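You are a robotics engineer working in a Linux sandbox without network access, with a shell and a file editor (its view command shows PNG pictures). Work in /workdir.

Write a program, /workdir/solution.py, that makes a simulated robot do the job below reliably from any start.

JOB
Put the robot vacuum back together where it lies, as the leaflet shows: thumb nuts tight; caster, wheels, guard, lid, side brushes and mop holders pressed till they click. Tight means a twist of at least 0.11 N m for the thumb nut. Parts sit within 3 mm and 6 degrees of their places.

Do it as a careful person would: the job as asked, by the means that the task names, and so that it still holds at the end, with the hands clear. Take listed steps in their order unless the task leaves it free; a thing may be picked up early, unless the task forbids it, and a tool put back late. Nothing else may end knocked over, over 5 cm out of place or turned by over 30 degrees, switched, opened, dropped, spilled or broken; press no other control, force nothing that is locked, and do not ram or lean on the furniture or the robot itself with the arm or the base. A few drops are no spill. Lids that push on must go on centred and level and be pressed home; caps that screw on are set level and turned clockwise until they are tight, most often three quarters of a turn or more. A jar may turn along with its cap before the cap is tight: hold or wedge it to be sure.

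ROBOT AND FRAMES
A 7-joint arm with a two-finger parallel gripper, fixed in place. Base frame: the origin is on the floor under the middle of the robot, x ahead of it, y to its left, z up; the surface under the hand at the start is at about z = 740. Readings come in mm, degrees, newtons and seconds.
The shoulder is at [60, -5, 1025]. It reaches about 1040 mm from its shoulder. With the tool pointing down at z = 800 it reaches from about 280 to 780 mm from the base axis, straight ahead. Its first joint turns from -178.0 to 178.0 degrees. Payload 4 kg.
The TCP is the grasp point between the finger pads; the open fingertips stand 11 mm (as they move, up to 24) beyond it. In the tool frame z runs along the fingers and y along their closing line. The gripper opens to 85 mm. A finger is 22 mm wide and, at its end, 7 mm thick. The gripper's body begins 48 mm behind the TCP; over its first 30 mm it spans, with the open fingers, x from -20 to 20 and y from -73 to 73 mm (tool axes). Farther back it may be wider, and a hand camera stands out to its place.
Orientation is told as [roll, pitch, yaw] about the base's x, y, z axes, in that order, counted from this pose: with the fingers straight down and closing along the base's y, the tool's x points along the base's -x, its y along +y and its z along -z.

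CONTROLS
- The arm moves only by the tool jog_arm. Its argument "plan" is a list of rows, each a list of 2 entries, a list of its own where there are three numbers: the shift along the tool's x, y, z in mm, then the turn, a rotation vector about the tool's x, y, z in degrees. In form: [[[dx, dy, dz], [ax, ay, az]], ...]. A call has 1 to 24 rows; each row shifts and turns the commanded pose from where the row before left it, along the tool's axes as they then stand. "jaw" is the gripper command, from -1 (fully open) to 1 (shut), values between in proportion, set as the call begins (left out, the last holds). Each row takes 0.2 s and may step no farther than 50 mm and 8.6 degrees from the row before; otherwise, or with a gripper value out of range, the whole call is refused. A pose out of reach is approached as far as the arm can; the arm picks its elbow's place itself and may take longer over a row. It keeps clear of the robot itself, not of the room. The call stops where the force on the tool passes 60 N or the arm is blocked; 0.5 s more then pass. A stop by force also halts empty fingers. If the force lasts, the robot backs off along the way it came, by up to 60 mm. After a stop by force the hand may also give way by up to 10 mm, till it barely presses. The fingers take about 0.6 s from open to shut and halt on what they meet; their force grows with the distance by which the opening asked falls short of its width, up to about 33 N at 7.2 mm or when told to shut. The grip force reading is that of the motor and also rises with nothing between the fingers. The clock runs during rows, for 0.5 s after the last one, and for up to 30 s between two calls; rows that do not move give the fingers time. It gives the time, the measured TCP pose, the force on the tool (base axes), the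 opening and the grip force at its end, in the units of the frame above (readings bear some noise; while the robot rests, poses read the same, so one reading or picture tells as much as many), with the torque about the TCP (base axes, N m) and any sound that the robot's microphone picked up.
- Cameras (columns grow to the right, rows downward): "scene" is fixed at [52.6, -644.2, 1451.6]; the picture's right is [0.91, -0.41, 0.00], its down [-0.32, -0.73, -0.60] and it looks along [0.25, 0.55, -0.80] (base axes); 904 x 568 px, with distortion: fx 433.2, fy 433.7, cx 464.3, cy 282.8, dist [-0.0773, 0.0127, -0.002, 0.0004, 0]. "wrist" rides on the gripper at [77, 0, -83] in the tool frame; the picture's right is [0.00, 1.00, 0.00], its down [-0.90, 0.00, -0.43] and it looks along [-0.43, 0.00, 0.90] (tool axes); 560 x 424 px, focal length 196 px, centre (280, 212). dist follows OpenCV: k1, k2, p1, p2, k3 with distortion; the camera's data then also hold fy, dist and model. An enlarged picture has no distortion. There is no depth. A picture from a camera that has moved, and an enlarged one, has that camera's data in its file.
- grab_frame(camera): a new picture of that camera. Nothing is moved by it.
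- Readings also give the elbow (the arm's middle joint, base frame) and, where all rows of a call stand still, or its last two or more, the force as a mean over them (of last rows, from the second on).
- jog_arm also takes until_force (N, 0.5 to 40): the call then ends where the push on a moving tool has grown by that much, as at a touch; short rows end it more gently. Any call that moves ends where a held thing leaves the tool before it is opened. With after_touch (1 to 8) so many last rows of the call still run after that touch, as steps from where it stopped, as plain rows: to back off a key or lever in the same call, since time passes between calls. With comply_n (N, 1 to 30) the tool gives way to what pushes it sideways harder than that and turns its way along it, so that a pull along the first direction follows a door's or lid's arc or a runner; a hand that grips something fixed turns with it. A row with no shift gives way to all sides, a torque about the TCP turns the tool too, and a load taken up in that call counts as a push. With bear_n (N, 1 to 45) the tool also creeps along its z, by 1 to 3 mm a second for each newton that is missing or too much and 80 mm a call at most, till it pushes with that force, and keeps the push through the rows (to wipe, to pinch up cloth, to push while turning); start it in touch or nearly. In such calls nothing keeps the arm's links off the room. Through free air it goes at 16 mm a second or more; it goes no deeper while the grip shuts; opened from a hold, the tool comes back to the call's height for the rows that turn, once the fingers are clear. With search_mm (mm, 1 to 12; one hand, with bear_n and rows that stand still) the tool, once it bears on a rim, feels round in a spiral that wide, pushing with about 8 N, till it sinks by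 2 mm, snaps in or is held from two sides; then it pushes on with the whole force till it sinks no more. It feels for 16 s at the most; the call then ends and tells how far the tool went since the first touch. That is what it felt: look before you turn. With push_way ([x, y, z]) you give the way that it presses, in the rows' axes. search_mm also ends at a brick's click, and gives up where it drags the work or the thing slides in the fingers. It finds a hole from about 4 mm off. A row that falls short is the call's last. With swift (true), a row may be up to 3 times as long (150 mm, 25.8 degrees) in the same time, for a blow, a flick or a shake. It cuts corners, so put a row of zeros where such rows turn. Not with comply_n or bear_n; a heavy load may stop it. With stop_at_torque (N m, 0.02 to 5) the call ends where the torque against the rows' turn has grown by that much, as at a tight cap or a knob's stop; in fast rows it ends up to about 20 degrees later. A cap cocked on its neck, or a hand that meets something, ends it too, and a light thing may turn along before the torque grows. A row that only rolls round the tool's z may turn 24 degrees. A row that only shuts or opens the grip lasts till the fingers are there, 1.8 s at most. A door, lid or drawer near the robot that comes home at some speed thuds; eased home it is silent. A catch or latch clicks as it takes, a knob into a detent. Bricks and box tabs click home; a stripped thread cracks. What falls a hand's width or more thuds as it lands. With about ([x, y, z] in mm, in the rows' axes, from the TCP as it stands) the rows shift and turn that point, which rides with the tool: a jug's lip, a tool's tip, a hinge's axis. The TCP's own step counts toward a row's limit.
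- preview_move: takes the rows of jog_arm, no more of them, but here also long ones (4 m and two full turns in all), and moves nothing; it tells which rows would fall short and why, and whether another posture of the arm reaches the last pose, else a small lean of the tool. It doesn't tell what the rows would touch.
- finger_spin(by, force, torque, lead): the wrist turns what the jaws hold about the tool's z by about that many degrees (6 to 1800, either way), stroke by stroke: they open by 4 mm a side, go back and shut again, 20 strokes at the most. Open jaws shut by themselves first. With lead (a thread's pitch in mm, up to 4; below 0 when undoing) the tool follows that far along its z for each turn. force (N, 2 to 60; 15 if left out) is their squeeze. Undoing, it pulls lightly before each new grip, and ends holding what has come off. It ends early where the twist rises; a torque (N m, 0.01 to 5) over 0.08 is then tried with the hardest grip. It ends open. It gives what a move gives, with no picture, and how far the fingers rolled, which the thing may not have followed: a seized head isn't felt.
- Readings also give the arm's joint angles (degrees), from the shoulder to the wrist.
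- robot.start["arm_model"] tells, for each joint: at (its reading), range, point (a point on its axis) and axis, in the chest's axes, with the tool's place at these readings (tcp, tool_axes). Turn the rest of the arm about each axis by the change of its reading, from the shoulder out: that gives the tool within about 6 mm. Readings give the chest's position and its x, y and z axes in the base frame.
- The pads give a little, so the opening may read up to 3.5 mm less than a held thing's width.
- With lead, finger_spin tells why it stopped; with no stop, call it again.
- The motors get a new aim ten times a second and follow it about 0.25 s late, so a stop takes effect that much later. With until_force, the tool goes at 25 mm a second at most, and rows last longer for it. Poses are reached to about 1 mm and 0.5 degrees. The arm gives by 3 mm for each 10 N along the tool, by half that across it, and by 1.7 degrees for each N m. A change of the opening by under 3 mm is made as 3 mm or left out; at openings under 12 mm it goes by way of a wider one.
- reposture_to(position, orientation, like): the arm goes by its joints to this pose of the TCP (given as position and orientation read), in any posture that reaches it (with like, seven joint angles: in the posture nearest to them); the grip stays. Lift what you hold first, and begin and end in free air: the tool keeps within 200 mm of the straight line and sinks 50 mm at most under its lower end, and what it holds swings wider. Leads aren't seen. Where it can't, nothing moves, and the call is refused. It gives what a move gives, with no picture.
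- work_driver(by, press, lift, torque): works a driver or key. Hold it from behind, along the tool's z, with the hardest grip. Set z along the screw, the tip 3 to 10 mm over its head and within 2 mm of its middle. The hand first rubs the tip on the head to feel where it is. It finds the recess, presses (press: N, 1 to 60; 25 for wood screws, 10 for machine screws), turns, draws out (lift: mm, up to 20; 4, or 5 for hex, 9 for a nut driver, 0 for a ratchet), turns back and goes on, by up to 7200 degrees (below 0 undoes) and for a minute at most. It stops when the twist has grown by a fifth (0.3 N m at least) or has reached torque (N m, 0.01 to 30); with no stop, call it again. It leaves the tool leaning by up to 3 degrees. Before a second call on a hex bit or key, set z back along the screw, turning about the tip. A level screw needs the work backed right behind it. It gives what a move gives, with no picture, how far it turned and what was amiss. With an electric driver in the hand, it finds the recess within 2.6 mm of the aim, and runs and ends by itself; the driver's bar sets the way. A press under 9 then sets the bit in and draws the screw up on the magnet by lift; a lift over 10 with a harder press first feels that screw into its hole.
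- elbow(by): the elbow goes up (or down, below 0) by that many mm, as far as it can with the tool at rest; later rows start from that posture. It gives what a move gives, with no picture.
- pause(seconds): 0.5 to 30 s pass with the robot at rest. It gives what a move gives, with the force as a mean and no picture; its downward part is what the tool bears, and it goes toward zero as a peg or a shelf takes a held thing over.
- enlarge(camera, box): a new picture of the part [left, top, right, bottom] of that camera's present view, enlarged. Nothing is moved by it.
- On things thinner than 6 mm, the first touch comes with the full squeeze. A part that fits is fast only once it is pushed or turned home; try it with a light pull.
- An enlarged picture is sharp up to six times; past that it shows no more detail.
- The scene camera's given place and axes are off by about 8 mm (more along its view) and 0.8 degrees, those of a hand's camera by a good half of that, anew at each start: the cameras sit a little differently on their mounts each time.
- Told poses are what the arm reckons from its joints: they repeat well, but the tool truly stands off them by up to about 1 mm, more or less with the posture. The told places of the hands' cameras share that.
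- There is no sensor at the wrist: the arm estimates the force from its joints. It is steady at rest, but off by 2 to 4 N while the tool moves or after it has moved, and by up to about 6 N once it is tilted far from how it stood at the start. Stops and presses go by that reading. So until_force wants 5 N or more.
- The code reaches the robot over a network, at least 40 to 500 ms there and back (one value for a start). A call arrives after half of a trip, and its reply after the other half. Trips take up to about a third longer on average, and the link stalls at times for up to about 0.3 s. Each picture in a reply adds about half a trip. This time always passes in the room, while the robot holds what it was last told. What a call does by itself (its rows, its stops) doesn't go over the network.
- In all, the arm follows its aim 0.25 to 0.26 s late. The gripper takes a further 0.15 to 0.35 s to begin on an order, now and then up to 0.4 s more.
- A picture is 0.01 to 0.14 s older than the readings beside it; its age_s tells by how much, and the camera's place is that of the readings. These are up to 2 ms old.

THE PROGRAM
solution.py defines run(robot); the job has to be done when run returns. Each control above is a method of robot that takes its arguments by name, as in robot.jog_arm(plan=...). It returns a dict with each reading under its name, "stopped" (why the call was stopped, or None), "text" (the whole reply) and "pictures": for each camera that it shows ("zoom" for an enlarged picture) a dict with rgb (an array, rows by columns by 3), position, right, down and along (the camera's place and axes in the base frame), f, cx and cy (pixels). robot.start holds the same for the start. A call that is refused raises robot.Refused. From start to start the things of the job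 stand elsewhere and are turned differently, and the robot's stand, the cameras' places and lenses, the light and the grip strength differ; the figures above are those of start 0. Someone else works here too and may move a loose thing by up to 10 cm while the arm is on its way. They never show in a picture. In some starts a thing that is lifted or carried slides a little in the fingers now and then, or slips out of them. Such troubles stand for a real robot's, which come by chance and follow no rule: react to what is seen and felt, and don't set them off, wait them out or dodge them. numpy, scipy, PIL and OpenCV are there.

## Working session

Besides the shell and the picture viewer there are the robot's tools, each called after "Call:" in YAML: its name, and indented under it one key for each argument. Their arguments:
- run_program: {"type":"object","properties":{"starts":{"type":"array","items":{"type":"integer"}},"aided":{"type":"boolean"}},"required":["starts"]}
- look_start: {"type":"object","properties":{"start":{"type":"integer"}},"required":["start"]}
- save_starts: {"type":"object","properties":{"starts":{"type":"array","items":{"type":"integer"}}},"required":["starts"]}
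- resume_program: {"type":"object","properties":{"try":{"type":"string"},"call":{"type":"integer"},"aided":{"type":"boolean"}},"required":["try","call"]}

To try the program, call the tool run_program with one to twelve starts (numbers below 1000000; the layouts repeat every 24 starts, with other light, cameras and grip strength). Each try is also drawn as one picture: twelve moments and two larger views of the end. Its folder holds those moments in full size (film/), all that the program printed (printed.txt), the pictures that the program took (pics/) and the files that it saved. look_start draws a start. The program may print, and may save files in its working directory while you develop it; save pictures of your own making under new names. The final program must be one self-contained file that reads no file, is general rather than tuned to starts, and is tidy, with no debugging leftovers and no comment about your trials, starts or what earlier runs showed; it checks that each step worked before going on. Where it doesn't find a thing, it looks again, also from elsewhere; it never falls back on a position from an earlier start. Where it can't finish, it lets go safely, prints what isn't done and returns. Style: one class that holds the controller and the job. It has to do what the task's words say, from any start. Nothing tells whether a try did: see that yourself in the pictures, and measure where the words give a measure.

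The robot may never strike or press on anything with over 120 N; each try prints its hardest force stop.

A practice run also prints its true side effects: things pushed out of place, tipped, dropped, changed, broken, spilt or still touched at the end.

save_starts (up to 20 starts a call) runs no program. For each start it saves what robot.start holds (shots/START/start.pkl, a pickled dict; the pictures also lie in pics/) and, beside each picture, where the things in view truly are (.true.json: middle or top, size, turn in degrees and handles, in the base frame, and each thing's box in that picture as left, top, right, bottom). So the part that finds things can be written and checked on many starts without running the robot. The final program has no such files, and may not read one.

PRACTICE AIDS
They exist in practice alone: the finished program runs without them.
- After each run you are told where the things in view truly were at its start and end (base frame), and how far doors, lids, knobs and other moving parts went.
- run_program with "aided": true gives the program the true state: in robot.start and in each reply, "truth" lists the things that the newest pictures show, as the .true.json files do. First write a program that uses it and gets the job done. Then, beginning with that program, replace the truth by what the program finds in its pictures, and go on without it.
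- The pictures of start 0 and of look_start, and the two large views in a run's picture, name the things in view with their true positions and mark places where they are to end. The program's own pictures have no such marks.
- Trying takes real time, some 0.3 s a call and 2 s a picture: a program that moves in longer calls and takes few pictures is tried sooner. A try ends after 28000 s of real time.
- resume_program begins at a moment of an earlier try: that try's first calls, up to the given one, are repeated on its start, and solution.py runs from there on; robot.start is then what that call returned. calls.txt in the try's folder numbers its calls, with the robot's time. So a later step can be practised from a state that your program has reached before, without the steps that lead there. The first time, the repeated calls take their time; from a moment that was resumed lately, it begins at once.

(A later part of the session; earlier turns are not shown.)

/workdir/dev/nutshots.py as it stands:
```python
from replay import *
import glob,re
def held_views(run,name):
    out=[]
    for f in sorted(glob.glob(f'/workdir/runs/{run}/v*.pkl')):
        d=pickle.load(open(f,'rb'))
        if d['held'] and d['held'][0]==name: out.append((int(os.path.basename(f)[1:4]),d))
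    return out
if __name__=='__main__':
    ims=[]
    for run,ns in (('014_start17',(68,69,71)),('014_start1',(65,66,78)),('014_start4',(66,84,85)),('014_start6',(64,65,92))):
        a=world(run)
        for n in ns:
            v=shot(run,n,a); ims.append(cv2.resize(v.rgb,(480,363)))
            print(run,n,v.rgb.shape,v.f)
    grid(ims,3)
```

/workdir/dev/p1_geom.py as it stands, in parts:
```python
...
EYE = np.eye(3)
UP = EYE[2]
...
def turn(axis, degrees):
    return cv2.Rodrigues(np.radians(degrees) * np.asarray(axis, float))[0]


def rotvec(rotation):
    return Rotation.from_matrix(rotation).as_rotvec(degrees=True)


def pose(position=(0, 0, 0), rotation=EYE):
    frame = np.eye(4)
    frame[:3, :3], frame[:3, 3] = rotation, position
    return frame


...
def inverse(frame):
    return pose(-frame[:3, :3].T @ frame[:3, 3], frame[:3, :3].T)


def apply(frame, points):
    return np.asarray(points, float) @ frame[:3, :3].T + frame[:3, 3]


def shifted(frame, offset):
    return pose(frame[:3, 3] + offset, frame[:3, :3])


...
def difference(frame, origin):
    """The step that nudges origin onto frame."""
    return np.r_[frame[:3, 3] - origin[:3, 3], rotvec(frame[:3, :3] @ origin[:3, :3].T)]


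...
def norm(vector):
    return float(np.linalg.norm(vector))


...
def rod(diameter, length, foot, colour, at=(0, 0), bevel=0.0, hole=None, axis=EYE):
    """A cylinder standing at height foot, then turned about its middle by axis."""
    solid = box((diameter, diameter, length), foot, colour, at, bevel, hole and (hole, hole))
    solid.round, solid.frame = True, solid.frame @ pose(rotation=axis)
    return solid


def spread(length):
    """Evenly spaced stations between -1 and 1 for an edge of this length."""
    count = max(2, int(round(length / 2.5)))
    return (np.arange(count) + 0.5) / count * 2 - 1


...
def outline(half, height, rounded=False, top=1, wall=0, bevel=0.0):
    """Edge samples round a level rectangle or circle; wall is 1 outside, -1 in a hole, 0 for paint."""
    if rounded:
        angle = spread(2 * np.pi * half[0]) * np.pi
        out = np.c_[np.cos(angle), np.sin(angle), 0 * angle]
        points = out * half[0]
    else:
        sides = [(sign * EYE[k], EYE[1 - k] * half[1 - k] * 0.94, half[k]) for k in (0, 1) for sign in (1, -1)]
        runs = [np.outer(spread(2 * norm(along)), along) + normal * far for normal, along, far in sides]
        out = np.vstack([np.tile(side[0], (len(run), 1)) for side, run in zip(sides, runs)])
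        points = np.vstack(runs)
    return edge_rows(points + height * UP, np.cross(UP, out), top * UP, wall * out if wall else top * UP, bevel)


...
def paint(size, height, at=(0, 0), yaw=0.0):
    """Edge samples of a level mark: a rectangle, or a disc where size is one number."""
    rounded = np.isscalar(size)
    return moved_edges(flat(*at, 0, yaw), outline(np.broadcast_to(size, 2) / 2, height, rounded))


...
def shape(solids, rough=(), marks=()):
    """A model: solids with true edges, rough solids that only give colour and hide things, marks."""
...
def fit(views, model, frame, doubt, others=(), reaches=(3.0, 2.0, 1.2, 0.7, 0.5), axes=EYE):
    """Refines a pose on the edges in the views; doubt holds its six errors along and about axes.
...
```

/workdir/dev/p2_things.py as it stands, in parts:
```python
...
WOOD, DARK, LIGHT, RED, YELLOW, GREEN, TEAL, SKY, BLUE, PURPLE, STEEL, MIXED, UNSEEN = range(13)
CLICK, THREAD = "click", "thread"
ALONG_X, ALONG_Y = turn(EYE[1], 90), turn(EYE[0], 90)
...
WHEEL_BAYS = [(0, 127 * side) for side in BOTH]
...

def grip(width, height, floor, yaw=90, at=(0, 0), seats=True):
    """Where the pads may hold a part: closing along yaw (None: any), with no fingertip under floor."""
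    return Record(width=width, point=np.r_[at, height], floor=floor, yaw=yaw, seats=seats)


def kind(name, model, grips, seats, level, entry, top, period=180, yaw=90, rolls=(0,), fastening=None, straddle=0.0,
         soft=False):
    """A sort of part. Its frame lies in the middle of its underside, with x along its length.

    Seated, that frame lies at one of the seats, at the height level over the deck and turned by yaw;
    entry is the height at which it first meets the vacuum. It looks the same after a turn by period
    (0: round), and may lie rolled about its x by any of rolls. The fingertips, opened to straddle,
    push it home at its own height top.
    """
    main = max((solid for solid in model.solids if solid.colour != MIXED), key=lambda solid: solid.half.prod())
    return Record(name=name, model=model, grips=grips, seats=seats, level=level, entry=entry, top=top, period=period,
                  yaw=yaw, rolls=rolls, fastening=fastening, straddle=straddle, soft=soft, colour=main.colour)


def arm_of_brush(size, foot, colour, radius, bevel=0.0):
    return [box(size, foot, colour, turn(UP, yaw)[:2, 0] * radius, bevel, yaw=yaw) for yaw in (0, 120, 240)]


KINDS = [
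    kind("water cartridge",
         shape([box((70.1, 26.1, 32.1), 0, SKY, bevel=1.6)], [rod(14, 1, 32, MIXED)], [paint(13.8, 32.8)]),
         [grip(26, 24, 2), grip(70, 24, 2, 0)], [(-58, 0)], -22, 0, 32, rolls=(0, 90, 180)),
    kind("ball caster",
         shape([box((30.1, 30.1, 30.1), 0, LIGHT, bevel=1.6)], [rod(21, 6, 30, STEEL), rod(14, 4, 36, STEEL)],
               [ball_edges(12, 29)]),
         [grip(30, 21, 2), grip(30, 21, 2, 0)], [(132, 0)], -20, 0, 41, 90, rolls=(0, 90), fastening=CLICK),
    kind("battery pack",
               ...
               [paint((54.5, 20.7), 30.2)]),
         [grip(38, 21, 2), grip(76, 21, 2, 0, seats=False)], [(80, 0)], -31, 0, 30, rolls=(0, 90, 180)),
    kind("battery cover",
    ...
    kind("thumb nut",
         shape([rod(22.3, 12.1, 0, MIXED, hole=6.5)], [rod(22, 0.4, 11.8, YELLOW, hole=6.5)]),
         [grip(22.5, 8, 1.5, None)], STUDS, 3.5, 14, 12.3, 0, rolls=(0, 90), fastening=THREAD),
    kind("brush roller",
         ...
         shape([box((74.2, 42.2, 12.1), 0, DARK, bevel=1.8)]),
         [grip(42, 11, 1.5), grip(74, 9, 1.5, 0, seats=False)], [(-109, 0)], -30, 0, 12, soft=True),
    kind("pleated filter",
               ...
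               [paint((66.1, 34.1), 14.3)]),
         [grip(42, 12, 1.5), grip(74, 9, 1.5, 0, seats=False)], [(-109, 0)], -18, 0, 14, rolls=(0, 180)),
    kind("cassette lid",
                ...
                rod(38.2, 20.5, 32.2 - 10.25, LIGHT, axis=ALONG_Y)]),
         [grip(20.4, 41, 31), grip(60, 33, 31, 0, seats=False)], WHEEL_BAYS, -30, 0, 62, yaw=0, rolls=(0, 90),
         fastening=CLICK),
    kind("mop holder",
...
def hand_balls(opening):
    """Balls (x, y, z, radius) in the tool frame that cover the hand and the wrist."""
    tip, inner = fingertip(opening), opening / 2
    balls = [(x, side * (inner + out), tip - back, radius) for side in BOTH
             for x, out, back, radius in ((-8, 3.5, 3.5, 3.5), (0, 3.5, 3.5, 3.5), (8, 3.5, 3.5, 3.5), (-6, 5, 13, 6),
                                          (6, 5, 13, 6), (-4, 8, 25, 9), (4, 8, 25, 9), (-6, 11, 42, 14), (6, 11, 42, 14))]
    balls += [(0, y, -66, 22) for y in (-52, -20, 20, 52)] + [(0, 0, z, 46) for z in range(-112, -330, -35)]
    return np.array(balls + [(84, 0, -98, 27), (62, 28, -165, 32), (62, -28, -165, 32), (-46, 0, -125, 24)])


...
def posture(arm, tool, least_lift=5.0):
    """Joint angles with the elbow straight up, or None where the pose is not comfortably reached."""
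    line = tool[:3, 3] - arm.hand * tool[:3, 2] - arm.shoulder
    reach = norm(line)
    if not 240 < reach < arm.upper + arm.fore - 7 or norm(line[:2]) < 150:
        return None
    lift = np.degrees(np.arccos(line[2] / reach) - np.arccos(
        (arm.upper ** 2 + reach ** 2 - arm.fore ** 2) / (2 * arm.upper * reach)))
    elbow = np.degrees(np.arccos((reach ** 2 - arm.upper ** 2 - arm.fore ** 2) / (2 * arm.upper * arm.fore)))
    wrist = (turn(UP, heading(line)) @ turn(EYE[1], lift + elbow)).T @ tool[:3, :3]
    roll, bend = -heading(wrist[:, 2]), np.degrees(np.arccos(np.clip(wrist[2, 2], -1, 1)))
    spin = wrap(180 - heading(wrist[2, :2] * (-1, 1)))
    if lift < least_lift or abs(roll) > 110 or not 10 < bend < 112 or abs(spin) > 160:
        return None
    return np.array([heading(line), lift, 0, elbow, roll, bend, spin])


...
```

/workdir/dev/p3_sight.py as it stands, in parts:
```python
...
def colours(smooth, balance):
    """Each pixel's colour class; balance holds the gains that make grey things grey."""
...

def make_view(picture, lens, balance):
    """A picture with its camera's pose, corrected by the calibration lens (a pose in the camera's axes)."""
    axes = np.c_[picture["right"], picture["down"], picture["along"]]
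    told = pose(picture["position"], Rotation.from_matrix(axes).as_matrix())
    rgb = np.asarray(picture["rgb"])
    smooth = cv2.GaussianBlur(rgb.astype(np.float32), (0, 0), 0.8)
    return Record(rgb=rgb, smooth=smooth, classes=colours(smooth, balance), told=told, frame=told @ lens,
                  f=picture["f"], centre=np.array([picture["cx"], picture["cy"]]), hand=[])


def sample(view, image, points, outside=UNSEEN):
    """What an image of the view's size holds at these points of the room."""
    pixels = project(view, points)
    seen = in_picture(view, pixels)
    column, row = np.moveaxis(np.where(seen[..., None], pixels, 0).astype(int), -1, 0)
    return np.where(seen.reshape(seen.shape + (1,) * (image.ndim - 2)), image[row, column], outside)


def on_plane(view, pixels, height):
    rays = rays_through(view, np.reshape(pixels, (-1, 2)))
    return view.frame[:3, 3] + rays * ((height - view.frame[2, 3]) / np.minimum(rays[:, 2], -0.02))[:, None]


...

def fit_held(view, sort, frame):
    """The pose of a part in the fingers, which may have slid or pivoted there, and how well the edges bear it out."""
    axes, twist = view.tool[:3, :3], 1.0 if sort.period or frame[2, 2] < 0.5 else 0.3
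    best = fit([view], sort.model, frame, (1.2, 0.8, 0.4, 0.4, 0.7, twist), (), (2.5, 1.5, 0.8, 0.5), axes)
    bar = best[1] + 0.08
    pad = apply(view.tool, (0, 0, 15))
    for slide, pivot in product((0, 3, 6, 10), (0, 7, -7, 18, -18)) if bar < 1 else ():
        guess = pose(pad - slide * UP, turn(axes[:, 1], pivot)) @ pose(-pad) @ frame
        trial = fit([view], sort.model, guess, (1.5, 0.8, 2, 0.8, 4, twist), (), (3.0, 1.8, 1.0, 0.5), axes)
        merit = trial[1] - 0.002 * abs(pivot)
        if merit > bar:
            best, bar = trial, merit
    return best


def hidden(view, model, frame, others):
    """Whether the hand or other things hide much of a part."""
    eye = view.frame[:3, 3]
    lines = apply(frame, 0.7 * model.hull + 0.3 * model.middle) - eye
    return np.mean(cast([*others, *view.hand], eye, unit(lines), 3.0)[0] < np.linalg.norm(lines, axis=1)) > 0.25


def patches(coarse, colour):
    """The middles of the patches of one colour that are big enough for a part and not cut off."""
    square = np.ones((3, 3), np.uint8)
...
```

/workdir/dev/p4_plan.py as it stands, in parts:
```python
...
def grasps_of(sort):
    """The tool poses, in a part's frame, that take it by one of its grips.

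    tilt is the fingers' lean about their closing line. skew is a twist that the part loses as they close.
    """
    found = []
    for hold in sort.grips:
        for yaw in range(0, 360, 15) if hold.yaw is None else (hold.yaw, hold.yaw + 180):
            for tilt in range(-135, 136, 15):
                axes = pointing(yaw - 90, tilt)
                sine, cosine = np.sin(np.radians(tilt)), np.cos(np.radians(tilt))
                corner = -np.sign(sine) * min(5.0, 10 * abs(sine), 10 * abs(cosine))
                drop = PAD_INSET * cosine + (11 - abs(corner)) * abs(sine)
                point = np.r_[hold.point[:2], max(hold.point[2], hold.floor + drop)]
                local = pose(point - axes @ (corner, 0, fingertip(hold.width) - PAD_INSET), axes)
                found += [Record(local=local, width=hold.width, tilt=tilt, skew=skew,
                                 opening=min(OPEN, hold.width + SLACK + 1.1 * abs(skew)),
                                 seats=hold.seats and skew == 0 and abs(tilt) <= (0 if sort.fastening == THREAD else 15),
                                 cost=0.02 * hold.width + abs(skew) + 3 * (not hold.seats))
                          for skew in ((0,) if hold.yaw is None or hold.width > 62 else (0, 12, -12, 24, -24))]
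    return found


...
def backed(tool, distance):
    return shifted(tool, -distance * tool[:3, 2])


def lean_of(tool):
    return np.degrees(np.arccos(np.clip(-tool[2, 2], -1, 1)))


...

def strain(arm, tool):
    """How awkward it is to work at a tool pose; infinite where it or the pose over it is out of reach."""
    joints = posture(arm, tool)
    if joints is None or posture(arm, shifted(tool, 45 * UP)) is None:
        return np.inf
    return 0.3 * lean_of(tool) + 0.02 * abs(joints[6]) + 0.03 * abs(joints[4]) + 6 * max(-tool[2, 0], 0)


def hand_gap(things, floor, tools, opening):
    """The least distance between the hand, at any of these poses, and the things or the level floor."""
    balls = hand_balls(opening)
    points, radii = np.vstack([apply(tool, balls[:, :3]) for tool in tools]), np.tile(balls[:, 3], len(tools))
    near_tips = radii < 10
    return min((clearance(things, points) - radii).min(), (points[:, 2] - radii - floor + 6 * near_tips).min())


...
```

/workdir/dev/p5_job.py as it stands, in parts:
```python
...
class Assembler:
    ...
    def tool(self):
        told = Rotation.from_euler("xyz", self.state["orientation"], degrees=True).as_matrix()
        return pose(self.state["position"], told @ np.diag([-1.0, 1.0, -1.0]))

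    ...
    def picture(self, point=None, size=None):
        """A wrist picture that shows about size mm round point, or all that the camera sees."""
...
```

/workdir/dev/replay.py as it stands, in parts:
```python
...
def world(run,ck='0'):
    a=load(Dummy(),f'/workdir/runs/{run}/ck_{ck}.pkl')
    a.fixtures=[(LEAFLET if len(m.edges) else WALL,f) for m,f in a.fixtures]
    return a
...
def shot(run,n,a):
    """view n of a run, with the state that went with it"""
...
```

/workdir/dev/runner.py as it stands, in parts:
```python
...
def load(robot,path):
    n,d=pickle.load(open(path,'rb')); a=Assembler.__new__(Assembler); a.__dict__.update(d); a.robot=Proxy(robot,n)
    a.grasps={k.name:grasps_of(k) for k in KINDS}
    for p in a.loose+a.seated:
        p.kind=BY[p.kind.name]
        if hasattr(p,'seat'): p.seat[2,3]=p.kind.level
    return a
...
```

```bash
cd /workdir/dev; python3 - <<'E'
import re
def sub(f,a,b,n=1):
    s=open(f).read(); assert s.count(a)>=1,(f,a); open(f,'w').write(s.replace(a,b) if n==0 else s.replace(a,b,n))
sub('p1_geom.py',"angle = spread(2 * np.pi * half[0]) * np.pi","angle = spread(max(2 * np.pi * half[0], 80)) * np.pi")
E
cat > nutfit3.py <<'E'
from nutshots import *
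nut=BY['thumb nut']; g0=[g for g in grasps_of(nut) if g.tilt==0][0]
V=[]
for run,ns in (('014_start17',(68,69,71,76,77)),('014_start1',(65,66,78,79)),('014_start4',(66,67,84,85)),('014_start6',(64,65,92,93)),('014_start7',(73,74,96,97)),('014_start21',(60,61,88,89))):
    a=world(run)
    for n in ns: V.append((run,n,shot(run,n,a)))
def mk(d,h,b): return shape([rod(d,h,0,MIXED,bevel=b)],[rod(21,0.4,11.6,YELLOW,hole=6.5)],[paint(6.5,12.1)])
for d,h,b in ((22,10.3,0),(22,9.5,0),(22.3,9.5,0),(21.7,10,0),(22.2,9,0),(22.6,9.5,0)):
    m=mk(d,h,b); R=[]
    for run,n,v in V:
        f=v.tool@inverse(g0.local); g,s=fit([v],m,f,(1.5,1,.2,.1,.1,.1),(),(3,2,1.2,.7,.5),v.tool[:3,:3])
        R.append(np.r_[difference(inverse(v.tool)@g,inverse(g0.local))[:3],s])
    R=np.array(R); print(d,h,b,R[:,3].mean().round(2),R[:,3].min().round(2))
    if (d,h)==(22.3,9.5):
        for (run,n,v),r in zip(V,R): print('   ',run,n,r)
E
python3 nutfit3.py
```

```text
22 10.3 0 0.7 0.54
22 9.5 0 0.64 0.37
22.3 9.5 0 0.58 0.13
    014_start17 68 [0.05 0.54 0.   0.77]
    014_start17 69 [0.03 0.53 0.   0.77]
    014_start17 71 [0.78 0.64 0.01 0.73]
    014_start17 76 [-0.15  0.46 -0.    0.72]
    014_start17 77 [0.35 0.6  0.01 0.56]
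    014_start1 65 [ 0.03 -0.05  0.    0.79]
    014_start1 66 [ 0.1  -0.09  0.    0.83]
    014_start1 78 [-0.42 -0.07 -0.    0.8 ]
    014_start1 79 [-0.39 -0.05 -0.    0.81]
    014_start4 66 [-1.21 -0.77 -0.02  0.51]
    014_start4 67 [-1.21 -0.73 -0.02  0.56]
    014_start4 84 [-1.24 -0.34 -0.02  0.16]
    014_start4 85 [-1.04 -0.18 -0.01  0.13]
    014_start6 64 [-1.42  0.3  -0.02  0.23]
    014_start6 65 [-1.13  0.23 -0.01  0.58]
    014_start6 92 [-1.49  0.36 -0.02  0.34]
    014_start6 93 [-1.66  0.44 -0.02  0.61]
    014_start7 73 [-2.06  0.08 -0.03  0.54]
    014_start7 74 [-2.13  0.11 -0.03  0.58]
    014_start7 96 [-1.95  0.11 -0.03  0.48]
    014_start7 97 [-1.92  0.1  -0.03  0.65]
    014_start21 60 [-1.15  0.7  -0.01  0.57]
    014_start21 61 [-1.16  0.7  -0.02  0.66]
    014_start21 88 [-1.43  0.67 -0.02  0.58]
    014_start21 89 [-1.43  0.66 -0.02  0.63]
21.7 10 0 0.75 0.5
22.2 9 0 0.58 0.22
22.6 9.5 0 0.52 0.07
```

```bash
cd /workdir/dev; cat > chk.py <<'E'
from replay import *
import re
for s in (1,4,6,7,17,21):
    run=f'014_start{s}'; a=world(run); L=open(f'/workdir/runs/{run}/log.txt').read().splitlines(); R=[]
    for i,l in enumerate(L):
        if l.startswith('   view'):
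            n=int(l.split()[1]); j=max(k for k in range(i) if L[k].startswith('   t'))
            p=np.array(re.search(r'\[(.*?)\]',L[j]).group(1).split(),float)
            d=pickle.load(open(f'/workdir/runs/{run}/v%03d.pkl'%n,'rb')); t=d['told']@inverse(a.mount)
            R.append((t[:3,3]-p)@t[:3,:3])
    R=np.array(R); print(s,R.mean(0),R.std(0),a.mount[:3,3],rotvec(a.mount[:3,:3]))
E
python3 chk.py; cat ../runs/014_start17/pics/$(ls ../runs/014_start17/pics | grep json | sed -n 60p)
```

```text
1 [-0.92  0.5  -0.1 ] [0.34 0.38 0.31] [ 77.3   -0.22 -83.  ] [-19.93 -20.08  88.35]
4 [0.73 1.45 0.04] [0.52 0.35 0.32] [ 76.1   -1.05 -83.1 ] [-20.01 -19.87  88.33]
6 [ 1.28 -1.36  0.08] [0.48 0.51 0.38] [ 76.3   0.8 -82.9] [-20.05 -20.07  88.41]
7 [1.32 0.79 0.24] [0.52 0.47 0.3 ] [ 75.9  -0.3 -83.2] [-19.98 -19.99  88.25]
17 [-1.17 -0.55 -0.28] [0.31 0.44 0.27] [ 77.6    0.46 -82.9 ] [-19.91 -20.01  88.37]
21 [ 0.87 -0.89 -0.  ] [0.5  0.4  0.28] [ 76.54   0.51 -82.87] [-20.01 -20.08  88.4 ]
{"position": [746.1, 345.8, 906.6], "right": [0.3396, -0.9406, 0.0008], "down": [-0.8492, -0.3062, 0.4303], "along": [-0.4045, -0.1468, -0.9027], "f": 577.0, "cx": 274.1, "cy": 69.1, "age_s": 0.047}
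```

```bash
cd /workdir/dev; cat > chk.py <<'E'
from replay import *
import re
for s in (1,4,6,7,17,21):
    run=f'014_start{s}'; a=world(run); L=open(f'/workdir/runs/{run}/log.txt').read().splitlines(); R=[];Z=[]
    for i,l in enumerate(L):
        if l.startswith('   view'):
            n=int(l.split()[1]); j=max(k for k in range(i) if L[k].startswith('   t'))
            p=np.array(re.search(r'\[(.*?)\]',L[j]).group(1).split(),float)
            d=pickle.load(open(f'/workdir/runs/{run}/v%03d.pkl'%n,'rb')); t=d['told']
            R.append(apply(inverse(t),p))
            if L[i+1].startswith('## approach') and 'lean 0 ' in L[j]: Z.append(t[2,:3])
    R=np.array(R); Z=np.array(Z); np.set_printoptions(precision=3); print(s,len(R),R.mean(0),R.std(0),'up in cam',Z.mean(0),np.degrees(Z.std(0)))
print(np.array([0,-0.9*-77+-0.43*83,-.43*-77+.9*83]))
E
python3 chk.py; head -c 1500 ../runs/014_start17/calls.txt; python3 - <<'E'
import pickle,numpy as np
from scipy.spatial.transform import Rotation
for s in range(0,12):
    d=pickle.load(open(f'/workdir/shots/{s}/start.pkl','rb')); p=d['pictures']['wrist']; m=d['arm_model']
    A=np.array(m['tool_axes']); t=np.array(m['tcp'])+d['chest position']
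    print(s,d['position'],np.round(t,1),d['chest position'],p['position'],p['along'],p['f'],np.round(A@(np.array(p['position'])-t),2), np.round(A@np.array(p['along']),4))
print(m)
E
```

```text
1 257 [ -0.145  33.136 107.896] [0.382 0.315 0.328] up in cam [ 0.001  0.431 -0.902] [0.118 0.097 0.047]
4 311 [ -0.602  33.71  108.006] [0.354 0.497 0.356] up in cam [ 0.     0.43  -0.903] [0.142 0.1   0.048]
6 121 [  0.623  34.212 108.195] [0.507 0.455 0.42 ] up in cam [-0.     0.429 -0.903] [0.159 0.09  0.043]
7 201 [ -0.607  33.998 108.12 ] [0.468 0.531 0.285] up in cam [ 0.001  0.431 -0.903] [0.126 0.131 0.062]
1 8.1 s reposture_to
2 8.2 s enlarge
3 10.6 s jog_arm
4 11.7 s jog_arm
5 11.9 s enlarge
6 15.1 s jog_arm
7 16.2 s jog_arm
8 16.4 s enlarge
9 19.1 s jog_arm
10 20.2 s jog_arm
11 20.4 s enlarge
12 23.5 s jog_arm
13 25.6 s jog_arm
14 26.7 s jog_arm
15 26.9 s enlarge
16 30.1 s jog_arm
17 31.3 s jog_arm
18 31.4 s enlarge
19 34.2 s jog_arm
20 36.6 s reposture_to
21 37.7 s jog_arm
22 37.9 s enlarge
23 44.6 s jog_arm
24 46.6 s jog_arm
25 49.0 s reposture_to
26 50.1 s jog_arm
27 53.9 s jog_arm
28 60.3 s jog_arm
29 62.3 s reposture_to
30 63.4 s jog_arm
31 63.5 s enlarge
32 66.2 s jog_arm
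33 68.1 s jog_arm
34 68.2 s enlarge
35 71.5 s jog_arm
36 72.6 s jog_arm
37 72.7 s enlarge
38 74.7 s jog_arm
39 75.8 s jog_arm
40 76.2 s enlarge
41 79.5 s jog_arm
42 81.9 s reposture_to
43 83.0 s jog_arm
44 83.2 s enlarge
45 85.3 s jog_arm
46 86.4 s jog_arm
47 86.5 s enlarge
48 91.0 s jog_arm
49 94.1 s jog_arm
50 96.9 s jog_arm
51 98.7 s jog_arm
52 98.9 s enlarge
53 102.3 s jog_arm
54 104.1 s jog_arm
55 104.3 s enlarge
56 108.3 s jog_arm
57 110.2 s jog_arm
58 110.3 s enlarge
59 115.1 s jog_arm
60 116.9 s jog_arm
61 117.1 s enlarge
62 119.7 s jog_arm
63 120.9 s jog_arm
64 121.1 s enlarge
65 123.6 s jog_arm
66 124.7 s jog_arm
67 124.8 s enlarge
68 127.8 s jog_arm
69 129.6 s jog_arm
70 129.9 s enlarge
71 132.2 s jog_arm
72 133.2 s jog_arm
73 133.4 s enlarge
74 135.7 s jog_arm
75 136.8 s jog_arm
76 136.9 s enlarge
77 140.4 s jog_arm
78 141.5 s jog_arm
79 141.6 s enlarge
80 143.8 s jog_arm
81 145.1 s jog_arm0 [427.3, -168.5, 1086.1] [ 427.4 -168.4 1085.9] [0.1, 0.1, 1024.6] [ 350.7 -167.7 1168.9] [ 0.43   -0.0011 -0.9028] 195.8 [ 76.72   0.59 -82.98] [-4.302e-01 -5.000e-04  9.027e-01]
1 [443.7, 196.2, 1034.0] [ 443.9  196.3 1033.8] [0.0, 0.0, 1024.6] [ 366.4  195.7 1117. ] [ 4.307e-01  8.000e-04 -9.024e-01] 195.8 [ 77.45  -0.42 -83.25] [-4.302e-01 -6.000e-04  9.027e-01]
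2 [259.3, -403.9, 1037.9] [ 259.2 -403.7 1037.8] [-0.1, -0.0, 1024.8] [ 182.4 -404.2 1120.7] [ 4.311e-01  7.000e-04 -9.023e-01] 195.8 [ 76.82  -0.51 -82.88] [-4.313e-01  6.000e-04  9.022e-01]
3 [470.6, -272.0, 1013.0] [ 470.6 -272.3 1012.9] [-0.1, -0.1, 1024.8] [ 394.4 -272.  1095.8] [ 0.4308  0.0023 -0.9024] 195.8 [ 76.09   0.49 -83.  ] [-4.296e-01  7.000e-04  9.030e-01]
4 [382.0, 255.3, 1083.9] [ 382.2  255.2 1083.9] [0.0, -0.0, 1024.8] [ 305.9  254.4 1167. ] [ 4.295e-01  1.000e-04 -9.031e-01] 195.8 [ 76.38  -0.86 -83.04] [-4.303e-01  9.000e-04  9.028e-01]
5 [395.6, -234.6, 1110.2] [ 395.7 -234.7 1110. ] [0.1, -0.1, 1024.7] [ 319.4 -235.2 1192.9] [ 4.313e-01 -6.000e-04 -9.022e-01] 195.8 [ 76.23  -0.54 -82.97] [-4.305e-01 -1.000e-04  9.026e-01]
6 [230.9, -382.1, 1049.2] [ 231.1 -382.  1049.2] [0.2, -0.1, 1024.9] [ 154.6 -381.3 1132.1] [ 4.318e-01 -4.000e-04 -9.020e-01] 195.8 [ 76.49   0.68 -82.91] [-4.317e-01 -3.000e-04  9.020e-01]
7 [475.0, -118.4, 1038.7] [ 475.2 -118.3 1039. ] [0.1, 0.0, 1025.0] [ 399.1 -118.7 1121.9] [ 4.304e-01  4.000e-04 -9.027e-01] 195.8 [ 76.12  -0.33 -82.89] [-4.306e-01 -1.000e-04  9.027e-01]
8 [455.3, -297.3, 1056.6] [ 455.2 -297.1 1056.4] [-0.0, 0.1, 1024.7] [ 377.6 -297.2 1139.5] [ 4.327e-01 -3.000e-04 -9.015e-01] 195.8 [ 77.51  -0.16 -83.19] [-4.317e-01  2.000e-04  9.020e-01]
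9 [457.2, -51.1, 1050.6] [ 457.6  -51.1 1050.6] [0.2, -0.0, 1024.9] [ 380.7  -50.4 1133.5] [ 4.305e-01 -3.000e-04 -9.026e-01] 195.8 [ 76.79   0.51 -83.01] [-0.4292  0.001   0.9032]
10 [458.9, 28.9, 1083.0] [ 458.9   28.9 1083. ] [-0.0, -0.0, 1024.7] [ 381.6   28.1 1166.1] [ 4.304e-01  2.000e-04 -9.026e-01] 195.8 [ 77.28  -0.79 -83.12] [-4.302e-01  1.000e-04  9.027e-01]
11 [546.3, 9.0, 1014.3] [ 546.2    9.2 1014.2] [-0.2, 0.1, 1024.8] [ 468.8    8.7 1097.1] [ 4.304e-01  6.000e-04 -9.027e-01] 195.8 [ 77.28  -0.5  -83.01] [-4.291e-01  4.000e-04  9.033e-01]
{'at': [-31.23, 37.4, -59.46, 77.8, 31.86, 82.22, 153.04], 'range': [[-175.0, 175.0], [-126.0, 126.0], [-175.0, 175.0], [2.0, 145.0], [-175.0, 175.0], [-117.0, 117.0], [-175.0, 175.0]], 'point': [[60.0, 0.0, -128.4], [57.2, -4.6, 0.0], [163.2, -76.3, 167.1], [270.4, -137.5, 337.6], [452.5, -39.0, 313.0], [546.0, 8.7, 298.9], [546.2, 9.0, 131.4]], 'axis': [[0.0, 0.0, 1.0], [0.5185, 0.8551, 0.0], [-0.5194, 0.3149, -0.7944], [-0.3215, 0.7893, 0.5231], [-0.8836, -0.4487, 0.1338], [-0.4527, 0.8916, -0.0001], [-0.0014, -0.0006, 1.0]], 'slides': [False, False, False, False, False, False, False], 'tcp': [546.4, 9.1, -10.6], 'tool_axes': [[-1.0, 0.0007, -0.0014], [0.0007, 1.0, 0.0006], [0.0014, 0.0006, -1.0]]}Traceback (most recent call last):
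  File "/workdir/dev/chk.py", line 11, in <module>
    if L[i+1].startswith('## approach') and 'lean 0 ' in L[j]: Z.append(t[2,:3])
       ~^^^^^
IndexError: list index out of range
```

```bash
cd /workdir/dev; cat > chk.py <<'E'
from replay import *
import re
sn=0.4303; cs=np.sqrt(1-sn*sn); M=pose((77,0,-83),np.c_[(0,1,0),(-cs,0,-sn),(-sn,0,cs)])
for s in (7,17):
    run=f'014_start{s}'; a=world(run); L=open(f'/workdir/runs/{run}/log.txt').read().splitlines()+['']; last=None; k=0
    for i,l in enumerate(L):
        if l.startswith('   view'):
            n=int(l.split()[1]); j=max(k for k in range(i) if L[k].startswith('   t'))
            if j==last: continue
            last=j
            p=np.array(re.search(r'\[(.*?)\]',L[j]).group(1).split(),float)
            d=pickle.load(open(f'/workdir/runs/{run}/v%03d.pkl'%n,'rb')); t=d['told']@inverse(M)
            k+=1
            if 14<k<42: print(s,n,p,'world',t[:3,3]-p,'tool',(t[:3,3]-p)@t[:3,:3],'zaxis',np.degrees(t[:2,2]),re.search(r'j3.*?err',L[j]).group(0))
E
python3 chk.py
```

```text
7 15 [ 672.2  500.8 1024.5] world [ 0.89 -0.54  0.13] tool [0.36 0.99 0.07] zaxis [22.67 18.46] j3 -4 j7 -2 err
7 16 [645.2 663.6 972.5] world [ 0.53 -0.38 -0.21] tool [-0.1   0.65  0.2 ] zaxis [26.93 30.56] j3 -5 j7 -3 err
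7 17 [ 476.7  695.7 1024.8] world [ 0.93 -0.8  -0.1 ] tool [-0.23  1.21 -0.02] zaxis [14.74 24.84] j3 -7 j7 -2 err
7 18 [ 291.2  726.  1049.2] world [ 0.78 -0.55  0.56] tool [-0.08  0.91 -0.62] zaxis [ 6.08 19.17] j3 -8 j7 -1 err
7 19 [729.5 -42.5 940.6] world [ 0.89 -0.57 -0.1 ] tool [0.89 0.51 0.26] zaxis [10.28 -0.67] j3 3 j7 2 err
7 21 [774.2 -47.2 855.4] world [ 0.76 -0.41 -0.45] tool [0.59 0.46 0.63] zaxis [14.96  0.95] j3 0 j7 10 err
7 22 [785.9 -46.3 826.9] world [ 0.5  -0.39  0.17] tool [ 0.5   0.43 -0.05] zaxis [15.01  1.31] j3 -0 j7 11 err
7 23 [430.4 212.9 877.3] world [ 0.69 -0.62 -0.01] tool [-0.62  0.68 -0.14] zaxis [-0.14 13.8 ] j3 -2 j7 84 err
7 25 [430.  212.8 854.4] world [ 1.06 -0.53 -0.26] tool [-0.59  1.05  0.11] zaxis [-0.21 14.47] j3 -4 j7 87 err
7 27 [235.5 631.7 939.2] world [ 0.75 -0.79  0.07] tool [-0.53  0.94 -0.17] zaxis [ 2.91 10.21] j3 10 j7 5 err
7 29 [253.5 691.3 846.5] world [ 0.78 -0.46  0.67] tool [-0.54  0.73 -0.67] zaxis [ 0.14 -0.19] j3 6 j7 22 err
7 30 [254.  692.4 817.6] world [ 0.79 -0.41  0.85] tool [-0.49  0.75 -0.85] zaxis [ 0.   -0.11] j3 6 j7 22 err
7 31 [ 401.7 -321.3  817.1] world [ 0.72 -0.51  0.13] tool [ 0.87 -0.13 -0.13] zaxis [ 0.07 -0.01] j3 11 j7 8 err
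7 32 [ 368.2 -290.8  943.4] world [ 0.74 -0.49  0.06] tool [ 0.88 -0.15  0.03] zaxis [ 3.88 -3.95] j3 14 j7 6 err
7 34 [ 427.7 -346.9  836.5] world [ 0.17 -0.34 -0.13] tool [ 0.37  0.13 -0.07] zaxis [-20.64  19.77] j3 12 j7 5 err
7 35 [ 410.4 -331.5  813. ] world [ 0.89 -0.51  0.14] tool [ 0.8  -0.26 -0.62] zaxis [-20.53  19.86] j3 12 j7 6 err
7 36 [ 396.3 -330.1  819.5] world [ 0.72 -0.58  0.14] tool [-0.03  0.88 -0.33] zaxis [16.81 46.52] j3 -3 j7 147 err
7 37 [ 368.4 -290.1  948.5] world [ 0.57 -0.47  0.16] tool [ 0.75 -0.05 -0.09] zaxis [ 3.73 -3.73] j3 -0 j7 -0 err
7 39 [ 402.8 -320.5  853.9] world [ 0.42 -0.5  -0.19] tool [0.57 0.33 0.19] zaxis [ 0.09 -0.15] j3 -5 j7 20 err
7 40 [ 400.5 -320.1  823.8] world [ 0.83 -0.34 -0.08] tool [0.9  0.04 0.08] zaxis [ 0.15 -0.19] j3 -4 j7 20 err
7 41 [621.7 217.  874.8] world [ 0.78 -0.24 -0.07] tool [0.77 0.25 0.07] zaxis [-0.09 -0.35] j3 -8 j7 -24 err
7 43 [622.7 216.2 853.1] world [ 0.99 -0.64 -0.05] tool [0.98 0.65 0.04] zaxis [-0.92 -0.23] j3 -8 j7 -24 err
7 45 [415.8 385.4 939.5] world [ 0.85 -0.4   0.08] tool [ 0.3   0.9  -0.03] zaxis [7.06 7.92] j3 -21 j7 -11 err
7 47 [453.3 429.9 851.9] world [ 0.87 -0.75  0.18] tool [ 0.82  0.8  -0.18] zaxis [-0.05 -0.06] j3 -7 j7 -48 err
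7 48 [414.3 385.7 939.4] world [ 0.77 -0.39  0.23] tool [ 0.27  0.83 -0.18] zaxis [7.09 7.7 ] j3 -21 j7 -12 err
7 50 [453.5 430.2 852.5] world [ 0.81 -0.57  0.05] tool [ 0.77  0.62 -0.05] zaxis [-0.17 -0.18] j3 -8 j7 -48 err
7 51 [413.7 386.  939.6] world [ 0.89 -0.74 -0.1 ] tool [0.04 1.15 0.12] zaxis [7.2  7.64] j3 -20 j7 -11 err
17 15 [ 403.9  276.4 1068.7] world [-0.51  0.17  0.17] tool [-0.28 -0.45 -0.2 ] zaxis [4.05 3.25] j3 -6 j7 -1 err
17 16 [ 397.   485.8 1065.3] world [-0.74  0.32 -0.22] tool [-0.2  -0.79  0.19] zaxis [5.73 8.82] j3 -11 j7 -4 err
17 17 [ 600.   474.1 1057.8] world [-0.59  0.51 -0.06] tool [-0.12 -0.77  0.03] zaxis [11.53  9.91] j3 -6 j7 -1 err
17 18 [ 760.3  441.5 1024.7] world [-0.84  0.17 -0.09] tool [-0.58 -0.59 -0.24] zaxis [24.76 15.61] j3 -5 j7 -1 err
17 19 [ 338.9 -387.1  941.2] world [-0.56  0.51 -0.  ] tool [-0.73  0.16 -0.13] zaxis [ 5.84 -8.85] j3 16 j7 7 err
17 21 [ 372.8 -437.6  848.4] world [-0.94  0.42 -0.01] tool [-0.74  0.71  0.01] zaxis [0.08 0.11] j3 17 j7 -3 err
17 22 [ 372.7 -436.4  819. ] world [-0.32  0.1  -0.07] tool [-0.22  0.26  0.07] zaxis [-0.33 -0.19] j3 17 j7 -2 err
17 23 [452.4 -75.2 870.5] world [-0.7   0.58  0.2 ] tool [-0.69 -0.58 -0.22] zaxis [ 1.43 -0.22] j3 -2 j7 11 err
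17 25 [453.8 -74.5 848.2] world [-0.68  0.48  0.07] tool [-0.68 -0.47 -0.05] zaxis [-1.74 -0.29] j3 -1 j7 9 err
17 27 [575.1 130.3 944.4] world [-0.88  0.19 -0.01] tool [-0.79 -0.4  -0.14] zaxis [10.32  2.4 ] j3 -6 j7 -3 err
17 29 [635.8 138.3 847.5] world [-0.45  0.29  0.18] tool [ 0.36 -0.4  -0.18] zaxis [-0.13 -0.23] j3 -0 j7 86 err
17 30 [635.1 139.1 816.4] world [0.01 0.09 0.63] tool [ 0.08  0.02 -0.63] zaxis [-0.06 -0.11] j3 -1 j7 86 err
17 31 [640.  240.3 818. ] world [-0.84  0.07  0.24] tool [-0.61 -0.59 -0.22] zaxis [-1.63 -1.62] j3 13 j7 23 err
17 32 [582.9 217.3 939.5] world [-0.52  0.39  0.04] tool [-0.32 -0.55 -0.1 ] zaxis [9.6  3.67] j3 17 j7 9 err
17 34 [609.5 216.9 836.6] world [-0.47  0.24  0.14] tool [ 0.11  0.48 -0.23] zaxis [22.05 18.31] j3 -2 j7 -108 err
17 35 [625.9 231.5 813.4] world [-0.36  0.41  0.26] tool [-0.11  0.55 -0.23] zaxis [22.22 18.11] j3 -2 j7 -106 err
17 36 [635.6 252.8 819.1] world [-0.72 -0.32  0.12] tool [ 0.13  0.79 -0.  ] zaxis [ 16.62 -46.75] j3 2 j7 -123 err
17 37 [583.7 216.4 943.8] world [-0.71  0.39  0.11] tool [-0.48 -0.63 -0.2 ] zaxis [9.8  3.97] j3 -16 j7 -8 err
17 39 [638.9 240.2 854.5] world [-0.77  0.49 -0.25] tool [-0.56 -0.72  0.25] zaxis [-0.27 -0.01] j3 -13 j7 -9 err
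17 40 [582.9 218.4 943.7] world [-0.84  0.19  0.02] tool [-0.69 -0.5  -0.14] zaxis [9.54 3.87] j3 -15 j7 -8 err
17 41 [618.9 291.4 944.8] world [-0.57  0.3   0.22] tool [-0.32 -0.53 -0.29] zaxis [9.22 4.97] j3 -17 j7 -8 err
17 43 [673.9 318.7 852.4] world [-0.84  0.38 -0.16] tool [-0.66 -0.64  0.16] zaxis [ 0.01 -0.11] j3 -12 j7 -11 err
17 44 [674.6 319.1 823.4] world [-0.9   0.49  0.2 ] tool [-0.68 -0.77 -0.2 ] zaxis [ 0.02 -0.04] j3 -12 j7 -11 err
17 45 [643.4 -73.9 874. ] world [-0.68  0.43  0.19] tool [-0.67 -0.43 -0.2 ] zaxis [ 0.08 -0.36] j3 -10 j7 2 err
17 47 [644.8 -74.1 856.6] world [-0.7   0.36  0.02] tool [-0.7  -0.36 -0.01] zaxis [-0.98 -0.13] j3 -10 j7 2 err
17 49 [494.3 131.5 939.3] world [-0.89  0.12  0.23] tool [-0.76 -0.37 -0.37] zaxis [9.96 3.23] j3 -17 j7 -8 err
17 51 [551.5 150.5 852.4] world [-0.6   0.38  0.13] tool [-0.51 -0.49 -0.13] zaxis [-0.22 -0.15] j3 -13 j7 -13 err
```

```bash
cd /workdir/dev; cat > nutfit3.py <<'E'
from nutshots import *
nut=BY['thumb nut']; g0=[g for g in grasps_of(nut) if g.tilt==0][0]
V=[];W=[]
for run,ns,ls in (('014_start17',(68,69,71,76,77),(66,67)),('014_start1',(65,66,78,79),(71,72)),('014_start4',(66,67,84,85),(59,60)),('014_start6',(64,65,92,93),(62,63)),('014_start7',(73,74,96,97),(66,67)),('014_start21',(60,61,88,89),(53,54))):
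    a=world(run)
    for n in ns: V.append((run,n,shot(run,n,a)))
    for n in ls:
        v=shot(run,n,a); c0=on_plane(v,np.array([280,212.]),740)[0]
        W.append((v,min((p for p in a.loose if p.kind is nut),key=lambda p:norm(p.frame[:3,3]-c0)).frame))
def mk(d,h,d2): return shape([],[rod(21,11.6,0,MIXED),rod(21,0.4,11.6,YELLOW,hole=6.5)],[paint(6.5,12.1),outline(np.full(2,d/2),0,True,-1,1),outline(np.full(2,d2/2),h,True,1,1)])
def mk(d,h,d2): return shape([rod(d,h,0,MIXED)],[rod(21,0.4,11.6,YELLOW,hole=6.5)],[paint(6.5,d2)])
for d,h,b in ((21.7,10,12.1),(21.7,10.5,12.1),(21.7,11,12.1),(21.4,10.5,12.1),(21.4,11,12.1),(21.7,10.5,11.8),(22,10.5,11.8),(22,11,11.8),(21.7,11.5,12.1),(21.7,10.5,12.4)):
    m=mk(d,h,b); R=[]
    for run,n,v in V:
        f=v.tool@inverse(g0.local); g,s=fit([v],m,f,(1.5,1,.2,.1,.1,.1),(),(3,2,1.2,.7,.5),v.tool[:3,:3])
        R.append(np.r_[difference(inverse(v.tool)@g,inverse(g0.local))[:3],s])
    S=[fit([v],m,f,(4,4,.2,.05,.05,.01),(),(4.0, 2.5, 1.5, 0.8, 0.5))[1] for v,f in W]
    R=np.array(R); print(d,h,b,R[:,3].mean().round(2),R[:,3].min().round(2),np.mean(S).round(2),np.min(S).round(2),R[:,0].round(1))
E
python3 nutfit3.py
```

```text
21.7 10 12.1 0.75 0.5 0.68 0.61 [ 0.5  0.4  0.5  0.2  0.2  0.4  0.5 -0.   0.  -1.3 -1.2 -2.  -2.1 -1.9 -0.2 -1.8 -1.8 -2.2 -2.2 -2.  -2.  -1.1 -1.2 -1.4 -1.4]
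21.7 10.5 12.1 0.76 0.49 0.68 0.6 [ 0.4  0.7  0.8  0.2  0.3  0.4  0.4 -0.   0.1 -1.3 -1.2 -1.8 -1.8 -1.9 -0.2 -1.8 -1.8 -2.1 -2.1 -2.  -2.  -1.1 -1.1 -1.4 -1.4]
21.7 11 12.1 0.75 0.51 0.7 0.6 [ 0.4  0.7  0.8  0.3  0.2  0.4  0.4 -0.   0.  -1.3 -1.3 -2.  -1.9 -2.  -0.2 -1.8 -1.8 -2.2 -2.2 -2.  -2.  -1.1 -1.2 -1.4 -1.4]
21.4 10.5 12.1 0.86 0.53 0.62 0.52 [ 0.6  0.6  0.6  0.3  0.3  0.5  0.5  0.1  0.1 -1.4 -1.3 -1.9 -1.9 -2.  -0.2 -1.8 -1.8 -2.2 -2.3 -2.  -2.  -1.  -1.  -1.4 -1.3]
21.4 11 12.1 0.8 0.58 0.62 0.52 [ 0.6  0.6  0.6  0.3  0.3  0.5  0.5  0.1  0.1 -1.4 -1.3 -2.  -1.9 -2.  -0.2 -1.8 -1.8 -2.2 -2.3 -2.  -2.  -1.1 -1.1 -1.5 -1.5]
21.7 10.5 11.8 0.89 0.59 0.69 0.62 [ 0.4  0.5  0.5  0.1  0.1  0.3  0.3 -0.1 -0.1 -1.6 -1.5 -2.2 -2.1 -2.2 -0.4 -2.  -2.1 -2.5 -2.4 -2.2 -2.2 -1.3 -1.3 -1.7 -1.6]
22 10.5 11.8 0.79 0.51 0.76 0.66 [ 0.3  0.3  0.3  0.   0.   0.2  0.2 -0.2 -0.2 -1.5 -1.4 -2.2 -2.1 -2.1 -0.4 -2.  -2.  -2.4 -2.4 -2.2 -2.2 -1.4 -1.4 -1.6 -1.6]
22 11 11.8 0.83 0.62 0.78 0.69 [ 0.5  0.5  0.6  0.1  0.   0.2  0.3 -0.2 -0.2 -1.5 -1.5 -2.4 -2.4 -2.1 -0.4 -2.  -2.  -2.5 -2.4 -2.2 -2.2 -1.4 -1.4 -1.6 -1.5]
21.7 11.5 12.1 0.8 0.6 0.7 0.61 [ 0.7  0.6  0.8  0.3  0.2  0.4  0.4 -0.1  0.  -1.3 -1.3 -2.2 -2.1 -2.  -0.2 -1.8 -1.8 -2.3 -2.2 -2.  -2.  -1.  -1.1 -1.3 -1.4]
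21.7 10.5 12.4 0.68 0.53 0.68 0.58 [ 0.9  0.9  1.   0.3  0.4  0.6  0.5  0.3  0.4 -1.  -1.  -1.7 -1.7 -1.7  0.  -1.5 -1.5 -2.  -2.  -1.7 -1.7 -0.9 -1.  -1.2 -1.2]
```

```bash
cd /workdir/dev; mkdir -p old && cp p*.py old/ && cat > ed.py <<'E'
def sub(f,a,b):
    s=open(f).read(); assert s.count(a)==1,(f,s.count(a),a); open(f,'w').write(s.replace(a,b))
def between(f,a,b,new):
    s=open(f).read(); i=s.index(a); j=s.index(b,i+1) if b else len(s); open(f,'w').write(s[:i]+new+s[j:])
E
python3 - <<'E'
from ed import *
f='p2_things.py'
between(f,'def grip(','def kind(','''def grip(width, height, floor, yaw=90, at=(0, 0), seats=True):
    """Where the pads may hold a part: closing along yaw (None: any), with no fingertip under floor."""
    return Record(width=width, point=np.r_[at, height], floor=floor, yaw=yaw, seats=seats, frame=np.eye(4))


def end_grip(tall):
    """A grip from underside to top, for a part that lies on its side."""
    hold = grip(tall, -1, -9, at=(0, -tall / 2), seats=False)
    hold.frame = pose(rotation=ALONG_Y.T)
    return hold


''')
between(f,'def kind(','def arm_of_brush','''def kind(name, model, grips, seats, level, entry, top, period=180, yaw=90, rolls=(0,), fastening=None, straddle=0.0,
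         soft=False, give=0.0):
    """A sort of part. Its frame lies in the middle of its underside, with x along its length.

    Seated, that frame lies at one of the seats, at the height level over the deck and turned by yaw;
    entry is the height at which it first meets the vacuum. It looks the same after a turn by period
    (0: round), and may lie rolled about its x by any of rolls. The fingertips, opened to straddle,
    push it home at its own height top, where it may yield by give.
    """
    main = max((solid for solid in model.solids if solid.colour != MIXED), key=lambda solid: solid.half.prod())
    return Record(name=name, model=model, grips=grips, seats=seats, level=level, entry=entry, top=top, period=period,
                  yaw=yaw, rolls=rolls, fastening=fastening, straddle=straddle, soft=soft, give=give, colour=main.colour)


''')
sub(f,"[grip(26, 24, 2), grip(70, 24, 2, 0)]","[grip(26, 24, 2), grip(70, 24, 2, 0), end_grip(32)]")
sub(f,"[grip(30, 21, 2), grip(30, 21, 2, 0)], [(132, 0)], -20, 0, 41, 90, rolls=(0, 90), fastening=CLICK","[grip(30, 21, 2), grip(30, 21, 2, 0), end_grip(41)], [(132, 0)], -20, 0, 41, 90, rolls=(0, 90),\n         fastening=CLICK")
sub(f,"grip(76, 21, 2, 0, seats=False)], [(80, 0)]","grip(76, 21, 2, 0, seats=False), end_grip(30)], [(80, 0)]")
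sub(f,"shape([rod(22.3, 12.1, 0, MIXED, hole=6.5)], [rod(22, 0.4, 11.8, YELLOW, hole=6.5)])","shape([rod(21.8, 10.8, 0, MIXED)], [rod(22, 0.4, 11.4, YELLOW, hole=6.5)], [paint(6.5, 11.8)])")
sub(f,"[grip(22.5, 8, 1.5, None)]","[grip(22.5, 8, 1.5, None), end_grip(12)]")
sub(f,"-30, 0, 12, soft=True)","-30, 0, 12, soft=True, give=3)")
sub(f,"[(-109, 0)], -18, 0, 14, rolls=(0, 180))","[(-109, 0)], -18, 0, 14, rolls=(0, 180), give=5)")
sub(f,"grip(60, 33, 31, 0, seats=False)], WHEEL_BAYS, -30, 0, 62, yaw=0, rolls=(0, 90),\n         fastening=CLICK","grip(60, 33, 32, 0, seats=False), end_grip(62)], WHEEL_BAYS, -30, 0, 62, yaw=0,\n         rolls=(0, 90), fastening=CLICK")
sub(f,"(-4, 8, 25, 9), (4, 8, 25, 9), (-6, 11, 42, 14), (6, 11, 42, 14))]","(-4, 8, 25, 9), (4, 8, 25, 9), (-6, 11, 40, 13), (6, 11, 40, 13),\n                                          (-7, 21, 52, 12), (7, 21, 52, 12))]")
sub(f,"10 < bend < 112","10 < bend < 109")
f='p3_sight.py'
between(f,'def make_view','def sample','''def make_view(picture, lens, balance, bias):
    """A picture with its camera's pose: as told, less the offset bias, then corrected by the pose lens."""
    axes = np.c_[picture["right"], picture["down"], picture["along"]]
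    told = pose(picture["position"] - bias, Rotation.from_matrix(axes).as_matrix())
    rgb = np.asarray(picture["rgb"])
    smooth = cv2.GaussianBlur(rgb.astype(np.float32), (0, 0), 0.8)
    return Record(rgb=rgb, smooth=smooth, classes=colours(smooth, balance), told=told, frame=told @ lens,
                  f=picture["f"], centre=np.array([picture["cx"], picture["cy"]]), hand=[])


def mounting(views, tools):
    """The camera's told pose on the tool, and the level offset between its told places and the tool's."""
    rows = np.vstack([np.c_[tool[:3, :3], EYE[:, :2]] for tool in tools])
    lines = np.concatenate([view.told[:3, 3] - tool[:3, 3] for view, tool in zip(views, tools)])
    numbers = np.linalg.lstsq(rows, lines, rcond=None)[0]
    turns = Rotation.from_matrix([tool[:3, :3].T @ view.told[:3, :3] for view, tool in zip(views, tools)])
    return pose(numbers[:3], turns.mean().as_matrix()), np.r_[numbers[3:], 0]


''')
between(f,'def fit_held','def hidden','''def fit_held(view, sort, frame):
    """The pose of a part in the fingers, which may have slid or pivoted there, and how well the edges bear it out.

    A small part shows too little perspective to tell a pivot or a sideways shift from a slide downward.
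    """
    axes, twist = view.tool[:3, :3], 1.0 if sort.period or frame[2, 2] < 0.5 else 0.3
    small = sort.model.radius < 16
    sideways, pivots = (0.3, (0,)) if small else (1.2, (0, 7, -7, 18, -18))
    best = fit([view], sort.model, frame, (sideways, 0.8, 0.4, 0.4, 0.7, twist), (), (2.5, 1.5, 0.8, 0.5), axes)
    bar = best[1] + 0.08
    if small and norm(difference(best[0], frame)[:3]) > 0.9:
        bar = 0.0
    pad = apply(view.tool, (0, 0, 15))
    for slide, pivot in product((0, 3, 6, 10), pivots) if bar < 1 else ():
        guess = pose(pad - slide * UP, turn(axes[:, 1], pivot)) @ pose(-pad) @ frame
        doubt = (sideways, 0.8, 2, 0.8, 1 if small else 4, twist)
        trial = fit([view], sort.model, guess, doubt, (), (3.0, 1.8, 1.0, 0.5), axes)
        merit = trial[1] - 0.002 * abs(pivot)
        if merit > bar:
            best, bar = trial, merit
    return best


''')
f='p4_plan.py'
sub(f,"local = pose(point - axes @","local = hold.frame @ pose(point - axes @")
between(f,'def strain','def hand_gap','''def overhead(tool):
    """The pose from which the hand comes in to work at a tool pose."""
    return shifted(backed(tool, 45), 30 * UP)


def strain(arm, tool):
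    """How awkward it is to work at a tool pose; infinite where it or the poses over it are out of reach."""
    joints = posture(arm, tool)
    if joints is None or posture(arm, shifted(tool, 45 * UP)) is None or posture(arm, overhead(tool)) is None:
        return np.inf
    return 0.3 * lean_of(tool) + 0.02 * abs(joints[6]) + 0.03 * abs(joints[4]) + 6 * max(-tool[2, 0], 0)


def alike(tool, other):
    """Whether two tool poses put the fingers in much the same places."""
    return norm(tool[:3, 3] - other[:3, 3]) < 15 and abs(tool[:3, 1] @ other[:3, 1]) > 0.97


''')
E
python3 -c "
from p4_plan import *
print([(k.name,round(k.model.radius)) for k in KINDS])"
```

```text
[('water cartridge', 43), ('ball caster', 30), ('battery pack', 47), ('battery cover', 71), ('thumb nut', 13), ('brush roller', 87), ('roller guard', 104), ('dust cassette', 62), ('foam filter', 45), ('pleated filter', 45), ('cassette lid', 59), ('side brush', 47), ('drive wheel', 59), ('mop holder', 38), ('mop pad', 31)]
```

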